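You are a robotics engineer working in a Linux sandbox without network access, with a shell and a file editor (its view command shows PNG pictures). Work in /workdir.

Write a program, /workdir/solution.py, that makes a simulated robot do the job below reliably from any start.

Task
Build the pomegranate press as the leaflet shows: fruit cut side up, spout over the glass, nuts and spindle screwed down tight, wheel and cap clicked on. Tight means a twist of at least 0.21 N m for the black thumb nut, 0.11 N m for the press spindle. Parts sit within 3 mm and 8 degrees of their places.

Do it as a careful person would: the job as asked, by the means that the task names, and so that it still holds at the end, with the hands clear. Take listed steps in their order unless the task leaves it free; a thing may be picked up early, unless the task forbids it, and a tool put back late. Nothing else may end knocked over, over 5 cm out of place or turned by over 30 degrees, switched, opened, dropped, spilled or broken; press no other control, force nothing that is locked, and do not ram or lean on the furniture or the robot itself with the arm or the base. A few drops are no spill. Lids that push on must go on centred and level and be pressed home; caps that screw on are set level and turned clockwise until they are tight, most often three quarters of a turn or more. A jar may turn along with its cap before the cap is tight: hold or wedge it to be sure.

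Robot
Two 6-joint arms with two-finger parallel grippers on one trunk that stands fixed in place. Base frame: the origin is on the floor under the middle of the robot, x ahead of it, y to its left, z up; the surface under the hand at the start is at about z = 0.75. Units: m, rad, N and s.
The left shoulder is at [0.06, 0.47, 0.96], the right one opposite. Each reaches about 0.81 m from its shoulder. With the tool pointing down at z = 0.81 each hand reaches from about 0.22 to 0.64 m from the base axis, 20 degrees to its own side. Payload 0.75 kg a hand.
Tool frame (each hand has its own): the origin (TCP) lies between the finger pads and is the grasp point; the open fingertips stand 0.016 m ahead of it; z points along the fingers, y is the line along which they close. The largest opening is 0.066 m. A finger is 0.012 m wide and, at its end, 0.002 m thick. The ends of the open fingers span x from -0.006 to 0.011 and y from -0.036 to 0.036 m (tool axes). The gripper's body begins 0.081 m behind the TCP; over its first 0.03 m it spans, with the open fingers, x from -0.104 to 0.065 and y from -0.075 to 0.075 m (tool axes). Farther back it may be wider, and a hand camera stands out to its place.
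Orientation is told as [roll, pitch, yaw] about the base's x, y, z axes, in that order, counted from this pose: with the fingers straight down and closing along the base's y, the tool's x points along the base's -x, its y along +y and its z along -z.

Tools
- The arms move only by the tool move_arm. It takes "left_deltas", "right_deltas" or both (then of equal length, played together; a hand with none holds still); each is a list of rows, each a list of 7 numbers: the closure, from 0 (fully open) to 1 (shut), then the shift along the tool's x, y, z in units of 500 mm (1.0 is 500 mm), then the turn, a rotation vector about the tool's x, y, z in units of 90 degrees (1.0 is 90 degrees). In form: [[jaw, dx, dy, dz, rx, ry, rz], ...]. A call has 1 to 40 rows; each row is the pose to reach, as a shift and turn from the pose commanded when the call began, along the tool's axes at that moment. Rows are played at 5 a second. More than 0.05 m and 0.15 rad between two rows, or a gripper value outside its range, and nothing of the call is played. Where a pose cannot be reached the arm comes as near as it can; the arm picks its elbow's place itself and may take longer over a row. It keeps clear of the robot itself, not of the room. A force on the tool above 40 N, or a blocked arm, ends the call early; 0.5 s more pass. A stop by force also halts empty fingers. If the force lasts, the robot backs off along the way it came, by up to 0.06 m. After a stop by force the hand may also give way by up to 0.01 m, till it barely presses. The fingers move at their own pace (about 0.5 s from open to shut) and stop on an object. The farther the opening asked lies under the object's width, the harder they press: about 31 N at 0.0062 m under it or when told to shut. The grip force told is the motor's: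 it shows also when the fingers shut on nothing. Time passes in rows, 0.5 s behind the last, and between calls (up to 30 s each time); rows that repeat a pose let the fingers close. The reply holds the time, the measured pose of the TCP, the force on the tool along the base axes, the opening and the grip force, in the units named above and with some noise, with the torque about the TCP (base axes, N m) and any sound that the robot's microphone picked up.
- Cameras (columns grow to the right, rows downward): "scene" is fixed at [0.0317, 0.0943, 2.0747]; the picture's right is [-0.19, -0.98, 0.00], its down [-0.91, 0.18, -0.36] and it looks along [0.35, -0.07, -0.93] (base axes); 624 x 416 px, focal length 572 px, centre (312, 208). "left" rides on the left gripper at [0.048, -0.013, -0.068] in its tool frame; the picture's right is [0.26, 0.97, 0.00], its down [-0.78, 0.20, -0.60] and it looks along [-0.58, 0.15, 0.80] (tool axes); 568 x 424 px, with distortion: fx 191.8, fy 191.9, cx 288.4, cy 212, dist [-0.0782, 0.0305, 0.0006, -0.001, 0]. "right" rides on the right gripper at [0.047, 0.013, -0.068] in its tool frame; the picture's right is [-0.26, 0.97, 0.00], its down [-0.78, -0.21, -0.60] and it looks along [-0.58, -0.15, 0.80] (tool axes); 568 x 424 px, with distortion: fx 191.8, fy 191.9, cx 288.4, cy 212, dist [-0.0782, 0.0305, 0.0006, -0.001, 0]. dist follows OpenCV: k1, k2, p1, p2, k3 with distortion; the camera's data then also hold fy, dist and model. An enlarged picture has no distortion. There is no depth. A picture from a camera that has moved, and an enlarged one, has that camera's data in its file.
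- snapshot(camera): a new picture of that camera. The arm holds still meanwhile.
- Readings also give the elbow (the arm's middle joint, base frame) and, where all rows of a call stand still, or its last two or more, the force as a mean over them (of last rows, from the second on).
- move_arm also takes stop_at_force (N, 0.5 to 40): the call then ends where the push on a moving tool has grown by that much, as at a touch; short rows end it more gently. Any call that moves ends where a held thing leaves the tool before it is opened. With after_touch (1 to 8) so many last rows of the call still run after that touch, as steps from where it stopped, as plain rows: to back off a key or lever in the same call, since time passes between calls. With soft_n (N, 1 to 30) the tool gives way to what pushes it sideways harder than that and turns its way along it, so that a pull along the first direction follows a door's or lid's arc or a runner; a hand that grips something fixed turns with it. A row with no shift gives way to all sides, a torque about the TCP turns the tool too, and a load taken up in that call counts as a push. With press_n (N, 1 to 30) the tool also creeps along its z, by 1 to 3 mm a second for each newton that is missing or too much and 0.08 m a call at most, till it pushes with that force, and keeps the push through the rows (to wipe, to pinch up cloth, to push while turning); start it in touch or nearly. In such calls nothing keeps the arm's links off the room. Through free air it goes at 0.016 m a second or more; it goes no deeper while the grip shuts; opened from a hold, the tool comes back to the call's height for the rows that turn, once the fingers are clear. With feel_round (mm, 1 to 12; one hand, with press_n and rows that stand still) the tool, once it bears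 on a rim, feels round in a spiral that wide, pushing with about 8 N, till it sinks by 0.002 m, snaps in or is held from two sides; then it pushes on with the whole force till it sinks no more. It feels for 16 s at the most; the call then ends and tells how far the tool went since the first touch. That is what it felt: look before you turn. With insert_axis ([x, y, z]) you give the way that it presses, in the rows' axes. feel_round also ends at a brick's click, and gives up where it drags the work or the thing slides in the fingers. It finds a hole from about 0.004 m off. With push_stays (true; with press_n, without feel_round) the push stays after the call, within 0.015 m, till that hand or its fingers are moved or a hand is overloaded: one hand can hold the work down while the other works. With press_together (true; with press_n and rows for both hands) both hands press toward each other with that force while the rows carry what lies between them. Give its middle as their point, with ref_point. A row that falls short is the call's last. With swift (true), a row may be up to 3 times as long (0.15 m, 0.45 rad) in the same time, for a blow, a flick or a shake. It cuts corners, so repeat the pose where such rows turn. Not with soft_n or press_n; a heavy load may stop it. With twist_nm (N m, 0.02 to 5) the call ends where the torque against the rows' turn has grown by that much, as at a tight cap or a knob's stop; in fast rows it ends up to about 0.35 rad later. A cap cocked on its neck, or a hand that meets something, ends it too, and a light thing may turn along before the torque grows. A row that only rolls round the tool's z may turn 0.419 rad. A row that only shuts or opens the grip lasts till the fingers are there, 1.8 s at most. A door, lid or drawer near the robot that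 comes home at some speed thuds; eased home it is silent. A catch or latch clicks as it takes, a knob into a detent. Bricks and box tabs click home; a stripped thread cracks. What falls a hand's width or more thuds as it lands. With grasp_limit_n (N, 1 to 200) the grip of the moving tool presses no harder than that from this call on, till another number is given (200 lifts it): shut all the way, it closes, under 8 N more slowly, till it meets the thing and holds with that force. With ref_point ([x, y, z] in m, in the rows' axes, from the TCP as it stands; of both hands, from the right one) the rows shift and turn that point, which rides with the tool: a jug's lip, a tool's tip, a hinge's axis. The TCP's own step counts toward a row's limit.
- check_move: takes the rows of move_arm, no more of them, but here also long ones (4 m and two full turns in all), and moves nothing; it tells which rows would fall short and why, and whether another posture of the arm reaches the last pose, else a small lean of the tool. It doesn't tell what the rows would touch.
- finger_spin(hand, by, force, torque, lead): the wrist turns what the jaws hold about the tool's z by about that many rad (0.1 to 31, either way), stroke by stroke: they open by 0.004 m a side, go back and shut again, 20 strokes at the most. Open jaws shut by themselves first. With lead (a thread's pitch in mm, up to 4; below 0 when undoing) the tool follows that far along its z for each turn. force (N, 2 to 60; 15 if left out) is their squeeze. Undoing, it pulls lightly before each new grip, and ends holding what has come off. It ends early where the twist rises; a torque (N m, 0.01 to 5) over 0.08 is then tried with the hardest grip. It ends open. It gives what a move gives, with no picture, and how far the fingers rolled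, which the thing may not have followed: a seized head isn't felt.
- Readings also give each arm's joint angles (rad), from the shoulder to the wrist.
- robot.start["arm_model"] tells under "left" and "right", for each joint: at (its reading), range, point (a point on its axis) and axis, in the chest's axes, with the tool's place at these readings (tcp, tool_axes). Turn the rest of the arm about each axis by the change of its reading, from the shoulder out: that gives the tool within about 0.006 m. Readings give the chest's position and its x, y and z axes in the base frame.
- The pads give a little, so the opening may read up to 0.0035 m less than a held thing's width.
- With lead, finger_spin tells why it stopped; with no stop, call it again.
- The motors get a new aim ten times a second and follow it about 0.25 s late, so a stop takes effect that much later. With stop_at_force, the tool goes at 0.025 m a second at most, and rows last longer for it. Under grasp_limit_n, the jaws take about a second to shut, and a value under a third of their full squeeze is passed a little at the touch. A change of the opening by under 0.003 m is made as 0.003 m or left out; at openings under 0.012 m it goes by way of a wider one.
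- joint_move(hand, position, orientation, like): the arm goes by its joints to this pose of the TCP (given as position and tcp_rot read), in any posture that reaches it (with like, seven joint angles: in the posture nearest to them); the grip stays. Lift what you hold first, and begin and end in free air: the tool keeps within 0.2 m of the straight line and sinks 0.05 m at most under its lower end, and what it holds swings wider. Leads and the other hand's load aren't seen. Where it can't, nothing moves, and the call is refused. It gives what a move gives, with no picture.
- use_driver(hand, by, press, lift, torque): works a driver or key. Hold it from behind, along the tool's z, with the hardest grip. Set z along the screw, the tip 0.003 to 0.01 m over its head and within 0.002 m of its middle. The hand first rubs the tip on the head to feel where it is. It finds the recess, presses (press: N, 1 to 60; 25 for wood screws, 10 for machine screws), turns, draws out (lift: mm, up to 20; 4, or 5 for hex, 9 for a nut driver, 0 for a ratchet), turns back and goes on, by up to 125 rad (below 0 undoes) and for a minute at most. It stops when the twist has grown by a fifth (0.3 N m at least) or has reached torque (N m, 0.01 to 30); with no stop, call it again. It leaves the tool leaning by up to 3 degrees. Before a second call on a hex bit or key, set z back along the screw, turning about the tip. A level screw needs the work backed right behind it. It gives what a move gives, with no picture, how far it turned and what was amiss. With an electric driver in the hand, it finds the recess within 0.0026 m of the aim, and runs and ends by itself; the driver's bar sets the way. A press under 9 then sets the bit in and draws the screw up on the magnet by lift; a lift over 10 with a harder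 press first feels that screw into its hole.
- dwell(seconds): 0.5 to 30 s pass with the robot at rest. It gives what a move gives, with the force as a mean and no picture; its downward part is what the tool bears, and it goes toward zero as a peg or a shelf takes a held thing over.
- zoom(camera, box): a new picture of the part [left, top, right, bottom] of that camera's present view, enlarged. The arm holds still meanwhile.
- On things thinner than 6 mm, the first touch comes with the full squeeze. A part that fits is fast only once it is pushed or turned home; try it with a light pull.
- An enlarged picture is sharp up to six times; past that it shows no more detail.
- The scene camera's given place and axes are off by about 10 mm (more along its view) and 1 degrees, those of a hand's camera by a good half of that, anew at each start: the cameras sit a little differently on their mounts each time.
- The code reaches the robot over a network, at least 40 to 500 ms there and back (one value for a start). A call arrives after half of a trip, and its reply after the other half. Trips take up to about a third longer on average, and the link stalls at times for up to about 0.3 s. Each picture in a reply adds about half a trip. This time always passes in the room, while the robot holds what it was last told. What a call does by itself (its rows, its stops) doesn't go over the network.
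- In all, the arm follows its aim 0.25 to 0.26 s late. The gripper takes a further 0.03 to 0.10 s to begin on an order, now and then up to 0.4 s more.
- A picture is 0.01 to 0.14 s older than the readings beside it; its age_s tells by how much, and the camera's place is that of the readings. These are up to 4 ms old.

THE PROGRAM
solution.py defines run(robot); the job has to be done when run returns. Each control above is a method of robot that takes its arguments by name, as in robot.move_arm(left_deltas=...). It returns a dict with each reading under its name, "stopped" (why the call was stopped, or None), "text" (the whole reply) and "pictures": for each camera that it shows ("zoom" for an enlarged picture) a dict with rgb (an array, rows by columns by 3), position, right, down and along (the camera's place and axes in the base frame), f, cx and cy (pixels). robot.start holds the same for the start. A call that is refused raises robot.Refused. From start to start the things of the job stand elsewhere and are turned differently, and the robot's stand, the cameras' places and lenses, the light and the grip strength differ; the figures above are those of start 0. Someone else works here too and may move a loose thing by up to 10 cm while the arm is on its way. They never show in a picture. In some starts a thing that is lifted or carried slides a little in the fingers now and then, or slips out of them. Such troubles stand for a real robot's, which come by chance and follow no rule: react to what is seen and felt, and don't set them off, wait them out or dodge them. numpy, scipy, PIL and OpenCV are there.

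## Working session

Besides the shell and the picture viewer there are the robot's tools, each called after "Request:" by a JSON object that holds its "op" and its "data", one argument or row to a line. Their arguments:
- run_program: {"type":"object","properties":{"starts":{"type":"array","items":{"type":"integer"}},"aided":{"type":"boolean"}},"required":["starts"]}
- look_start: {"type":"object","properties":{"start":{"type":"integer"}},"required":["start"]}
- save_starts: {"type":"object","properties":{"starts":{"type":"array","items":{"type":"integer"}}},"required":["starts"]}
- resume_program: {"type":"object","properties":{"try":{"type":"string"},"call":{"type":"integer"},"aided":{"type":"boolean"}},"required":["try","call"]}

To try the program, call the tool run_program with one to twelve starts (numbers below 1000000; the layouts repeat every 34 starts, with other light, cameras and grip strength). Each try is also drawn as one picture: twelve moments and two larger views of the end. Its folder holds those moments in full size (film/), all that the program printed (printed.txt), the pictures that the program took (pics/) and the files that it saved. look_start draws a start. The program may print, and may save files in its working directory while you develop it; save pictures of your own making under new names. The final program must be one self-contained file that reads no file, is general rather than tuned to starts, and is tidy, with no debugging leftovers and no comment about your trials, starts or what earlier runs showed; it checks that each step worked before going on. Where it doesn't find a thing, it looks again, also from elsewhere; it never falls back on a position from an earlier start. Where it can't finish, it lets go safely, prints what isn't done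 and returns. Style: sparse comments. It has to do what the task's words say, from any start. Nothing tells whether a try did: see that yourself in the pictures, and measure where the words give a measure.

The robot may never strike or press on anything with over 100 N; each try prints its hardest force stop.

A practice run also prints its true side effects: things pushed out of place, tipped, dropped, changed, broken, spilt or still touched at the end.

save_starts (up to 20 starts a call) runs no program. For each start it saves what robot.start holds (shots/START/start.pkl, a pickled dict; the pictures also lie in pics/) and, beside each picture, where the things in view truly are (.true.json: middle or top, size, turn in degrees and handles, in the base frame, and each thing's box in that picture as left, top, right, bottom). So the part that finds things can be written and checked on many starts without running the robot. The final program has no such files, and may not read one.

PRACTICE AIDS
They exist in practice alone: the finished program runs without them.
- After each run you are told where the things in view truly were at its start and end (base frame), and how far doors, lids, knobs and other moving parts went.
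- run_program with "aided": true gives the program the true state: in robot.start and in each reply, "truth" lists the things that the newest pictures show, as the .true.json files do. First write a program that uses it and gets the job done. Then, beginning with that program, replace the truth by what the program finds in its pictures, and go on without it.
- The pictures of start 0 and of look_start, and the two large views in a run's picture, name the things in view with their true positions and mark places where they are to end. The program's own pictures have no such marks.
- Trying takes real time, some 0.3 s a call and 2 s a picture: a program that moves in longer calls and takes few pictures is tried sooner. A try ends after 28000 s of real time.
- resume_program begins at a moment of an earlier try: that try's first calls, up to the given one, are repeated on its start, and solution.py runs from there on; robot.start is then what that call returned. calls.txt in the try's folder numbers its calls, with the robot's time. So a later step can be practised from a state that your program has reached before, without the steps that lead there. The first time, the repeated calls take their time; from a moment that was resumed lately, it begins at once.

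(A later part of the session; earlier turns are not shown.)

View /workdir/runs/064_start181/film.png

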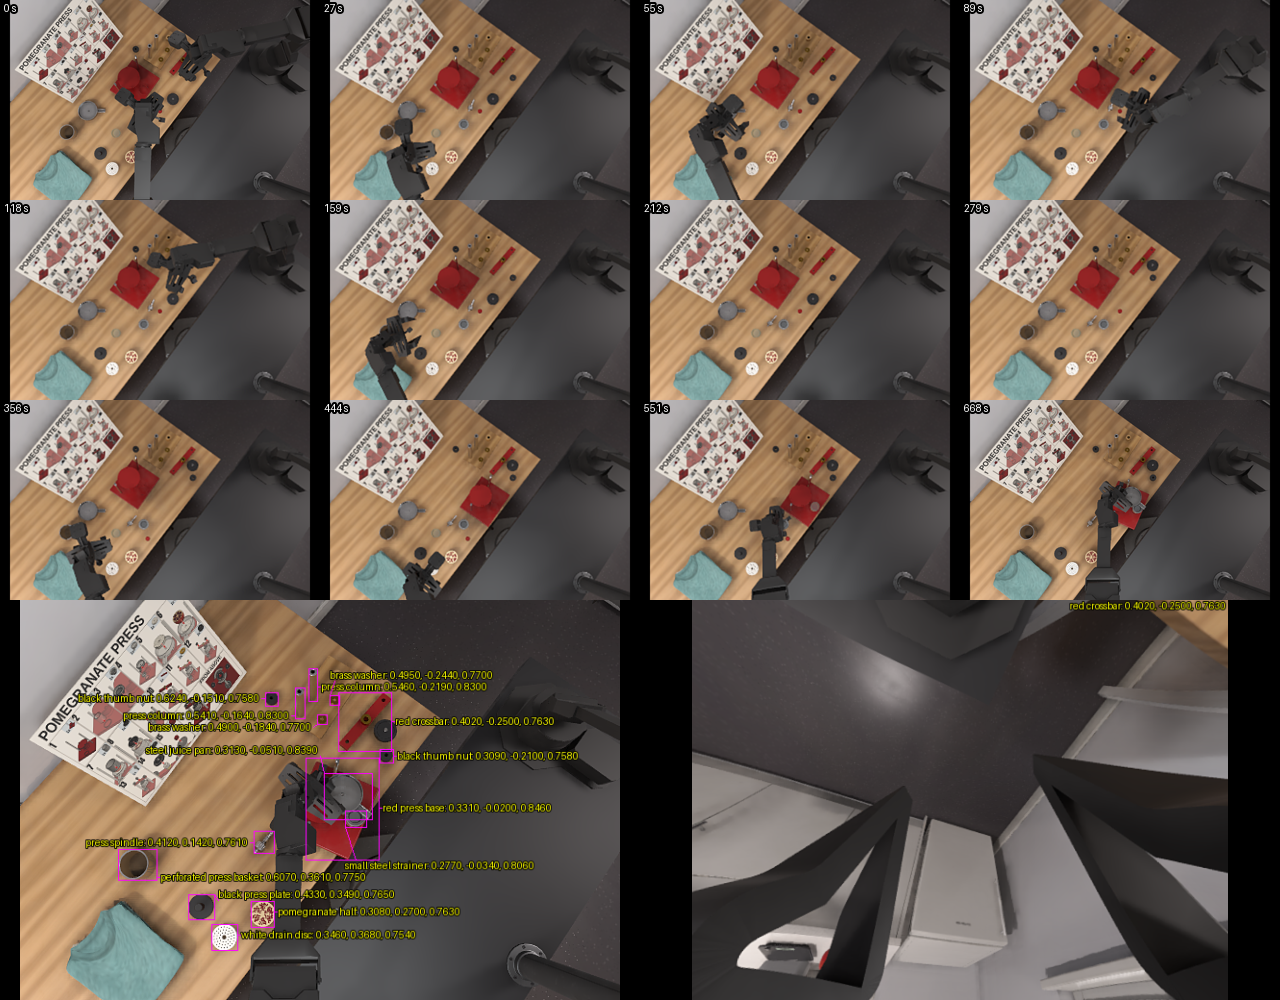

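View /workdir/v/sheet.png

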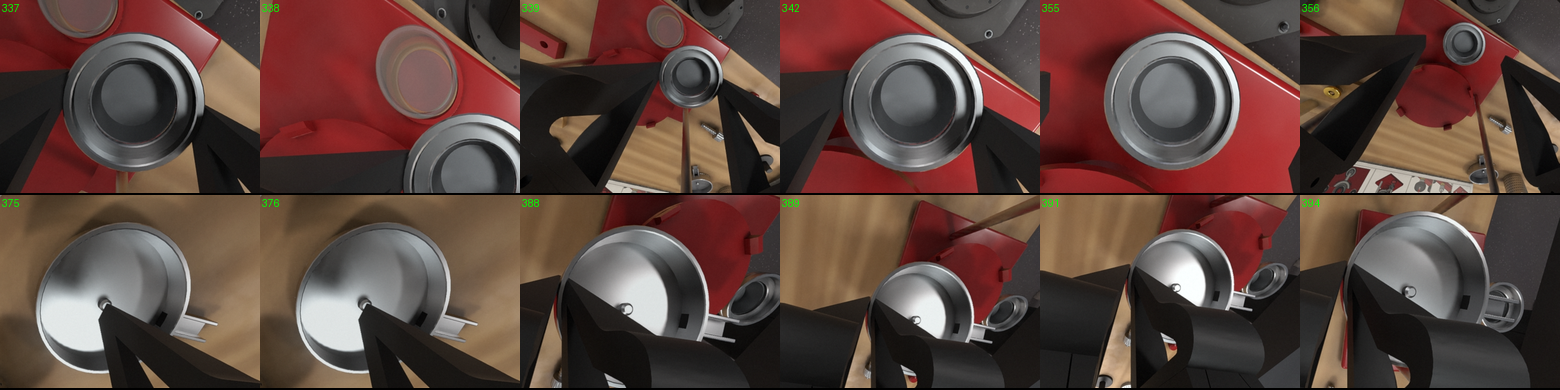

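View /workdir/v/sheet2.png

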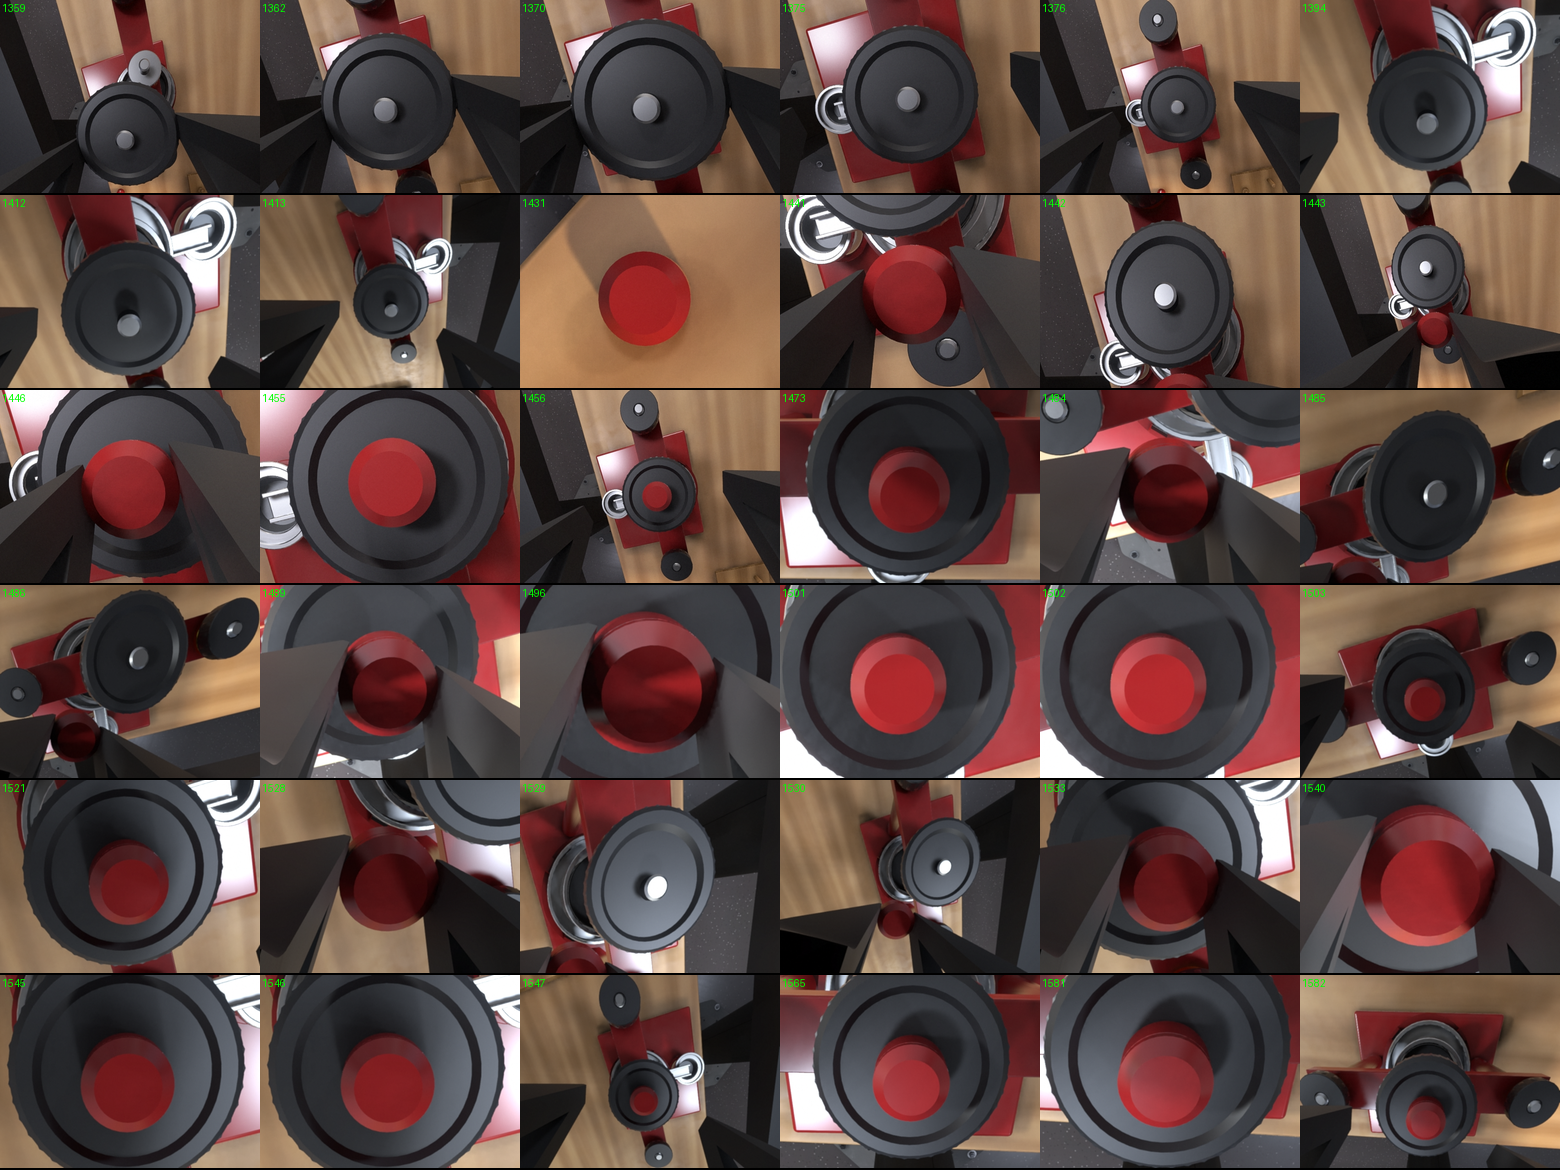

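```bash
cd /workdir; ls; ls runs | tail -15; wc -l src/*.py solution.py; cat src/e_arm.py
```

```text
F
L
S
__pycache__
acc.py
audit.py
bm.py
build.py
cal0.pkl
cal1_0.pkl
cal1_14.pkl
cal1_7.pkl
calall.pkl
crop.py
debug.py
dev.py
drift.py
drift2.py
ed.py
ends.py
exc.py
exp1.py
eyes.pkl
final_060.py
final_064.py
fitarm.py
fr.pkl
fr.py
fr2.py
fr3.py
fr4.py
kin.py
lay.py
ld.py
m_collect.py
m_enter.py
m_exp.py
m_exp2.py
m_fric.py
m_knock.py
m_plain.py
m_run.py
m_tumble.py
m_turn.py
meas.py
mont.py
ov.py
p1.py
p2.py
p3.py
pics
plot.py
pv.py
resume.txt
runs
servo.py
sfm.py
sheet.py
shots
sim.py
sim_extra.py
solution.py
sp.py
src
src_031
src_042
src_043
src_044
src_046
src_049
src_050
src_050b
src_054
src_056
src_057
src_058
src_060
src_064
st.py
start0
stop.txt
t.py
t0.txt
t1.txt
t162.py
t166.py
t2.py
t3.py
t_askew.py
t_cal.py
t_cal2.py
t_cal3.py
t_fing.py
t_fing2.py
t_insp.py
t_insp2.py
t_survey.py
tmp.pkl
tr.py
v
vw.py
063_start140
063_start162
063_start166
064_start170
064_start171
064_start172
064_start173
064_start174
064_start175
064_start176
064_start177
064_start178
064_start179
064_start180
064_start181
   137 src/a_geom.py
   119 src/b_shapes.py
   209 src/c_models.py
   270 src/d_vision.py
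   386 src/e_arm.py
   224 src/f_plan.py
   321 src/g_survey.py
   298 src/h_cell.py
   378 src/i_skills.py
   196 src/j1_drag.py
   207 src/j2_fit.py
    65 src/j3_screw.py
   202 src/k_job.py
  2966 solution.py
  5978 total


# ---------------------------------------------------------------- arms

TOOL_LENGTH = 0.1997
UPPER_ARM, FOREARM = np.array([0.06, 0.0, 0.3]), 0.3
JOINT_LOW = np.array([-3.0, -1.78, 0.367, -3.0, -1.8, -3.0])
JOINT_HIGH = np.array([3.0, 1.2, 3.05, 3.0, 2.16, 3.0])
OVERRUN = np.array([0.07, 0.04, 0.12, 0.07, 0.05, 0.07])
DEAD_BAND = np.array([2.5, 5.2, 5.4, 1.8, 2.6, 1.5]) * 1e-3
FULL_OPENING = 0.066
DOWN = np.diag([-1.0, 1.0, -1.0])


def to_ends(q):
    return np.minimum(q - JOINT_LOW, JOINT_HIGH - q)


def camera_pose(picture):
    u, _, v = np.linalg.svd(np.stack([picture["right"], picture["down"], picture["along"]], 1))
    return frame(picture["position"], u @ v)


class Chain:
    """The geometry of one arm, with the errors of its joint readings and of its camera's mount."""

    def __init__(self, side, start):
        self.side, self.sign = side, 1 if side == "right" else -1
        self.shoulder = np.array([0.06, -0.47 * self.sign, 0.96])
        self.nominal_mount = inv(self.read_pose(start)) @ camera_pose(start["pictures"][side])
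        self.guess = np.r_[np.zeros(7), -3e-3, np.zeros(8)]
        self.errors = self.guess.copy()
        self.doubt = np.diag(np.r_[np.array([25, 15, 20, 45, 35, 35, 0.5, 3, 7, 5]) * 1e-3, np.zeros(6)])
        self.doubt[10:, 10:] = spread([4, 4, 10], 0.5, self.nominal_mount[:3, :3])

    def read_pose(self, reply):
        turn = Rotation.from_euler("xyz", reply[self.side + "_tcp_rot"]).as_matrix()
        return frame(reply[self.side + "_position"], turn @ DOWN)

    def links(self, q):
        """The tool's pose, and a point on each joint's axis and that axis."""
        s = self.sign
        waist = rz(s * q[0])
        upper = waist @ ry(q[1])
        fore = upper @ ry(q[2])
        roll = fore @ rz(s * q[3])
        pitch = roll @ ry(q[4])
        elbow = self.shoulder + upper @ UPPER_ARM
        wrist = elbow + fore[:, 2] * FOREARM
        points = np.array([self.shoulder, self.shoulder, elbow, wrist, wrist, wrist])
        axes = np.array([s * UP, waist[:, 1], waist[:, 1], s * fore[:, 2], roll[:, 1], s * pitch[:, 2]])
        return frame(wrist + pitch[:, 2] * TOOL_LENGTH, pitch @ rz(s * q[5])), points, axes

    def joints(self, T, near=None):
        w = T[:3, 3] - T[:3, 2] * TOOL_LENGTH - self.shoulder
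        upper, crank = norm(UPPER_ARM), math.atan2(UPPER_ARM[0], UPPER_ARM[2])
        cosine = (w @ w - upper ** 2 - FOREARM ** 2) / (2 * upper * FOREARM)
        if abs(cosine) > 1:
            return None
        bend, azimuth = math.acos(cosine), math.atan2(w[1], w[0])
        lift = math.atan2(math.hypot(w[0], w[1]), w[2]) - math.atan2(FOREARM * math.sin(bend), upper + FOREARM * cosine)
        M = (rz(azimuth) @ ry(lift + bend)).T @ T[:3, :3]
        roll, spin = math.atan2(M[1, 2], M[0, 2]), math.atan2(M[2, 1], -M[2, 0])
        pitch = math.acos(min(1.0, max(-1.0, M[2, 2])))
        if abs(wrap(roll - (0 if near is None else self.sign * near[3]))) > (2.2 if near is None else math.pi / 2):
            roll, pitch, spin = wrap(roll + math.pi), -pitch, wrap(spin + math.pi)
        return np.array([self.sign * azimuth, lift - crank, bend + crank, self.sign * roll, pitch, self.sign * spin])

    def loads(self, q):
        """The torque of the arm's own weight on the four joints that sag."""
        T, points, axes = self.links(q)
        masses = np.array([0.35 * points[1] + 0.65 * points[2], (points[2] + points[3]) / 2,
                           points[3] + 0.07 * T[:3, 2] - 0.015 * T[:3, 0]])
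        borne = np.array([[0.8, 0.8, 0.9], [0, 0.8, 0.9], [0, 0, 0.9], [0, 0, 0.9]])
        arms = borne @ masses - borne.sum(1)[:, None] * points[1:5]
        return 9.81 * (arms[:, 0] * axes[1:5, 1] - arms[:, 1] * axes[1:5, 0])

    def misreading(self, q):
        error = self.errors[:6].copy()
        error[1:5] += self.errors[6:10] * self.loads(q)
        return error

    @property
    def mount(self):
        return nudged(self.nominal_mount, self.errors[10:])

    def tool(self, q):
        """Where the tool truly is at these joint readings."""
        return self.links(q + self.misreading(q))[0]

    def readings(self, T, near=None):
        """The joint readings that put the tool truly at T, or None beyond reach; a joint that has overrun gets leeway."""
        q = self.joints(T, near)
        if q is None:
            return None
        q = q - self.misreading(q - self.errors[:6])
        leeway = 0 if near is None else OVERRUN * (to_ends(near) <= 0)
        return q if (to_ends(q) > -leeway).all() else None

    def camera(self, q):
        """The camera's true pose, and how it moves with each of the errors."""
        T, points, axes = self.links(q + self.misreading(q))
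        C = T @ self.mount
        J = np.r_[np.cross(axes, C[:3, 3] - points).T, axes.T]
        return C, np.c_[J, J[:, 1:5] * self.loads(q), np.kron(np.eye(2), T[:3, :3])]


class FixedCamera:
    def __init__(self, picture):
        self.lens, self.nominal = picture, camera_pose(picture)
        self.guess, self.errors = np.zeros(6), np.zeros(6)
        self.doubt = spread([10, 10, 25], 1.0, self.nominal[:3, :3])

    def camera(self, _):
        return nudged(self.nominal, self.errors), np.eye(6)


class Calibration:
    """Fits the errors of both arms and all three cameras to sightings of the base and of the fingers."""

    def __init__(self, devices):
        self.devices, self.sightings, self.places = devices, [], []
        ends = np.cumsum([len(d.guess) for d in devices])
        self.slots = {d: slice(end - len(d.guess), end) for d, end in zip(devices, ends)}
        self.size = ends[-1]
        self.covariance = None

    def new_place(self, T):
        self.places.append(level(T))
        self.solve()

    def chain_of(self, device, q, place):
        """The camera's pose, the target's pose, and how the target as seen strays from it with each unknown."""
        C, motion = device.camera(q)
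        J = np.zeros((6, self.size + 6 * len(self.places)))
        if place is None:
            target, motion = C @ inv(device.mount), motion * (np.arange(motion.shape[1]) >= 10)
        else:
            target = self.places[place]
            J[:, self.size + 6 * place:self.size + 6 * place + 6] = -np.eye(6)
        J[:, self.slots[device]] = lever(C[:3, 3], target[:3, 3]) @ motion
        return C, target, J

    def doubt(self, device, q, place):
        C, target, J = self.chain_of(device, q, place)
        slack = lever(C[:3, 3], target[:3, 3]) @ spread(0.5, 0.15)
        return root(J @ self.covariance @ J.T + slack @ slack.T)

    def add(self, device, q, place, view, fit):
        M = lever(view.eye, fit.T[:3, 3])
        floor = M @ (spread(0.25, 0.05) if place is not None else spread(0.15, 0.1))
        if isinstance(device, FixedCamera):
            floor = spread(0.3, 0.05)
        info = fit.info @ np.linalg.inv(np.eye(6) + floor @ floor.T @ fit.info)
        weight = root((info + info.T) / 2).T @ np.kron(np.eye(2), view.T[:3, :3])
        self.sightings.append((device, q, place, inv(view.T) @ fit.T, weight))
        self.solve()

    def weed(self):
        self.sightings = [s for s, misfit in zip(self.sightings, self.misfits) if misfit < 5]
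        self.solve()

    def solve(self):
        n = self.size + 6 * len(self.places)
        flat = 1 / np.array([0.1, 0.1, 0.7 * MM, 0.03 * DEG, 0.03 * DEG, 0.5]) ** 2
        for step in range(6):
            H, g = np.zeros((n, n)), np.zeros(n)
            for device, slot in self.slots.items():
                H[slot, slot] = np.linalg.inv(device.doubt @ device.doubt.T)
                g[slot] = H[slot, slot] @ (device.guess - device.errors)
            for k, T in enumerate(self.places):
                slot = slice(self.size + 6 * k, self.size + 6 * k + 6)
                H[slot, slot] = np.diag(flat)
                g[slot] = flat * offset(T, level(T))
            self.misfits = []
            for device, q, place, seen, weight in self.sightings:
                C, target, J = self.chain_of(device, q, place)
                W = weight @ np.kron(np.eye(2), C[:3, :3].T)
                r, J = W @ offset(target, C @ seen), W @ J
                trust = 1 / (1 + r @ r / 25) if step > 1 else 1.0
                H += trust * J.T @ J
                g -= trust * J.T @ r
                self.misfits.append(norm(r))
            self.covariance = np.linalg.inv(H)
            change = self.covariance @ g
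            for device, slot in self.slots.items():
                device.errors = device.errors + change[slot]
            self.places = [nudged(T, d) for T, d in zip(self.places, change[self.size:].reshape(-1, 6))]


class Arm(Chain):
    """Moves one arm by wanted joint readings, leading each joint by the dead band of its friction."""

    def __init__(self, robot, side):
        super().__init__(side, robot.start)
        self.robot, self.lens = robot, robot.start["pictures"][side]
        self.lag, self.jaw = np.zeros(6), 0.0
        self.held, self.as_taken, self.gripped, self.clicked = None, None, 0.0, False
        self.read(robot.start)

    def read(self, reply):
        near = np.delete(np.array(reply[self.side + "_joint angles"], float), 2)
        q = self.joints(self.read_pose(reply), near)
        self.q = near if q is None or np.abs(q - near).max() > 0.1 else q
        self.opening = reply[self.side + "_grip_width"]
        self.force = np.array(reply[self.side + "_contact_force"])
        self.reply = reply
        self.clicked |= any(sound in reply["text"].partition("heard:")[2] for sound in ("snap", "click"))
        log(f"    {self.side} {self.T[:3, 3] * 1e3} w {self.opening * 1e3:.1f} F {self.force} {said(reply)}")  #DBG

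    @property
    def T(self):
        return self.tool(self.q)

    def load(self):
        return None if self.held is None else apply(self.held.pose, self.held.kind.skin)

    def band(self, q):
        """How far each joint trails its aim for its friction, which grows with its load."""
        return DEAD_BAND + np.r_[0, np.abs(self.loads(q)[:2]) * (1.05e-3, 0.5e-3), 0, 0, 0]

    def rows(self, path):
        """The rows that take the arm through these joint readings, and the joint aim that they end on."""
        origin = inv(self.links(self.q + self.lag)[0])
        lead, last, rows = self.lag, self.q, []
        for q in path:
            band = self.band(q)
            lead = np.clip(lead, -band, band)
            pace = np.minimum(np.abs(q - last) / 1.5e-3, 1 if norm(q - last) < 0.04 else 0.5)
            lead = lead + (band * np.sign(q - last) - lead) * pace
            T, last = origin @ self.links(q + lead)[0], q
            rows.append([self.jaw, *(T[:3, 3] / 0.5), *(rotvec(T[:3, :3]) / (math.pi / 2))])
        return rows, last + lead

    def took(self, reply, aim=None, free=False):
        self.read(reply)
        short = f"{self.side} hand out of reach" in reply["text"]
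        self.lag = np.zeros(6) if aim is None or short or reply["stopped"] else aim - self.q
        if self.held and (self.opening < 0.5 * self.gripped or "left the tool" in str(reply["stopped"])):
            thing, self.held = self.held, None
            thing.dropped = True
            thing.lose("has left the fingers")
        if aim is not None and not reply["stopped"] and (short or free):
            miss = offset(self.links(self.q)[0], self.links(aim)[0])
            if norm(miss[:3]) > 0.035 or norm(miss[3:]) > 0.15:
                raise Trouble(f"the {self.side} arm has fallen short of its way")

    def relax(self, share=1.0, dragged=0):
        """A free joint trails its aim by its dead band if it was just dragged along, and never by more."""
        band = self.band(self.q)
        self.lag += share * (np.where(dragged, dragged * band, np.clip(self.lag, -band, band)) - self.lag)

    def play(self, path, free=True, **options):
        while path:
            turn = np.cumsum(norm(np.diff([self.q] + path, axis=0)))
            count = max(1, min(40, int((turn < 2.2).sum())))
            part, path, before = path[:count], path[count:], self.q
            rows, aim = self.rows(part)
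            lag = self.lag.copy()  #DBG
            self.took(self.robot.move_arm(**{self.side + "_deltas": rows}, **options), aim, free)
            moved(self, count, free, before, lag, part, aim)  #DBG
            if self.reply["stopped"]:
                if free and "stop_at_force" not in options:
                    raise Trouble(f"the {self.side} arm was stopped: {self.reply['stopped']}")
                return
            if free:
                went, least = (self.q - part[-6], 5e-3) if count > 5 else (self.q - before, 0.8e-3)
                way = np.sign(aim - part[-1])
                self.relax(min(0.25 + 1.5 * turn[count - 1], 1), way * (way * went > least))

    def paced(self, legs, speed):
        """One joint reading per row along the legs, easing in and out of each."""
        path = []
        for leg in (leg for leg in legs if len(leg) > 1):
            poses = [self.links(q)[0] for q in leg]
            moves = np.array([offset(A, B) for A, B in zip(poses, poses[1:])])
            swings = np.abs(np.diff(leg, axis=0)) / 0.14
            # With the elbow nearly straight, its friction reads as a large force on the tool.
            swings[:, 1:3] *= np.maximum(1.3 / (np.array(leg)[1:, 2:3] - 0.15), 1)
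            cost = np.max([norm(moves[:, :3]) / speed, norm(moves[:, 3:]) / 0.1, swings.max(1)], 0)
            marks = np.r_[0, np.cumsum(cost + 1e-9)]
            if marks[-1] < 0.01:
                continue
            count = int(marks[-1] + 2.0)
            strides = np.minimum(1, 0.4 * np.minimum(np.arange(count) + 1, count - np.arange(count)))
            while strides.sum() < marks[-1]:
                strides = np.insert(strides, count // 2, 1)
            stops = np.cumsum(strides) / strides.sum() * marks[-1]
            path += list(np.array([np.interp(stops, marks, joint) for joint in np.transpose(leg)]).T)
        return path

    def follow(self, legs, speed=0.032, **options):
        path = self.paced(legs, speed)
        if path:
            self.play(path + path[-1:], **options)

    def leg(self, q, B, turns=0):
        """Joint readings from q to the pose B, the wrist going straight and the tool turning about the vertical."""
        A = self.tool(q)
        swing = yaw_of(B @ inv(A)) + turns * math.tau
        lean = rotvec(rz(-swing) @ B[:3, :3] @ A[:3, :3].T)
        start, end = (T[:3, 3] - T[:3, 2] * TOOL_LENGTH for T in (A, B))
        count = int(max(norm(end - start) / 0.012, (abs(swing) + norm(lean)) / 0.07)) + 1
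        path = [q]
        for s in np.arange(1, count + 1) / count:
            R = rz(s * swing) @ rot(s * lean) @ A[:3, :3]
            q = self.readings(frame(start + s * (end - start) + R[:, 2] * TOOL_LENGTH, R), q)
            if q is None or np.abs(q - path[-1]).max() > 0.45:
                return None
            path.append(q)
        return path

    def line(self, T, speed=0.02, **options):
        leg = self.leg(self.q, T)
        if leg is None:
            raise Trouble(f"the {self.side} arm cannot go there")
        self.follow([leg], speed, **options)

    def stray(self, T, point):
        """What is left to go to T, told at a point that rides with the tool."""
        now = self.T
        return np.r_[apply(T, point) - apply(now, point), rotvec(T[:3, :3] @ now[:3, :3].T)]

    def settle(self, T, point=(0, 0, 0.01), within=0.6 * MM, rise=0.0, slack=1.5 * MM, tries=5):
        """Closes in on T in small steps, coming down from `rise` above it, till the point is in place."""
        for step in range(tries):
            gap = self.stray(T, point)
            if norm(gap[:2]) < within and abs(gap[2]) < slack and norm(gap[3:]) < 0.8 * DEG:
                break
            if gap[2] < -slack:
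                gap[2] = min(gap[2] + max(0.0, rise - (step + 1) * 2 * MM), 0)
            elif gap[2] < slack:
                gap[2] = -0.3 * MM
            gap[3:] *= 0.6
            now = self.T
            q = self.readings(nudged(now, lever(apply(now, point), now[:3, 3]) @ gap), self.q)
            if q is None:
                break
            self.play([q, q])
        log(f"settle {step} {np.round(self.stray(T, point) / np.repeat([MM, DEG], 3), 1)}")  #DBG
        return norm(self.stray(T, point)[:2])

    def roll(self, angle, step, lead=0.0, **options):
        """Turns the tool about its own axis, advancing by `lead` a turn; tells how far the wrist has gone."""
        turns = np.linspace(0, angle, math.ceil(abs(angle) / step) + 1)
        rows = [[self.jaw, 0, 0, a / math.tau * lead / 0.5, 0, 0, a / (math.pi / 2)] for a in turns[1:]]
        before, aim = self.q[5], self.q + self.lag
        ahead = self.joints(self.links(aim)[0] @ frame((0, 0, angle / math.tau * lead)), aim)
        aim = np.r_[(aim if ahead is None else ahead)[:5], aim[5] + self.sign * angle]
        self.took(self.robot.move_arm(**{self.side + "_deltas": rows}, **options), aim)
        return self.sign * (self.q[5] - before)

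    def set_jaw(self, opening, force=None):
        self.jaw = float(np.clip(1 - opening / FULL_OPENING, 0, 1))
        options = {} if force is None else {"grasp_limit_n": force}
        rows = [[self.jaw, 0, 0, 0, 0, 0, 0]] * (1 if force is None else 2)
        self.read(self.robot.move_arm(**{self.side + "_deltas": rows}, **options))

    def look(self, points, margin=1.15):
        """An enlarged picture of the hand's camera that takes in these points."""
        lens, size = self.lens, np.array(self.lens["rgb"].shape[1::-1])
        local = apply(inv(self.camera(self.q)[0]), points)
        slope = np.clip(local[:, :2] / np.maximum(local[:, 2:], 0.02), -1.3, 1.3)
        r2 = np.minimum((slope ** 2).sum(1, keepdims=True), 1.5)
        pixels = slope * (1 + lens["dist"][0] * r2 + lens["dist"][1] * r2 ** 2) * lens["f"] + (lens["cx"], lens["cy"])
        share = np.clip((np.ptp(pixels, axis=0) * margin / size).max(), 1 / 6, 0.75)
        corner = np.clip((pixels.min(0) + pixels.max(0) - share * size) / 2, 0, (1 - share) * size)
        window = [int(v) for v in (*corner, *(corner + share * size))]
        for _ in range(3):
            before = self.links(self.q)[0]
            reply = self.robot.zoom(camera=self.side, box=window)
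            picture = reply["pictures"]["zoom"]
            seen = camera_pose(picture) @ inv(self.nominal_mount)
            q = self.joints(seen, self.q)
            self.q = self.q if q is None else q
            if norm(offset(before, seen)[:3]) < 0.5 * MM:
                break
        return View(picture, self.camera(self.q)[0])

    def covers(self, points):
        """Which of these points, given in the tool's frame, lie in the picture of the hand's camera."""
        local = apply(inv(self.mount), points)
        return (np.abs(local[:, :2]) < (1.15, 0.95) * local[:, 2:]).all(1)

    def blockers(self):
        return [(fingers(self.opening, 1.5), self.T)]
```

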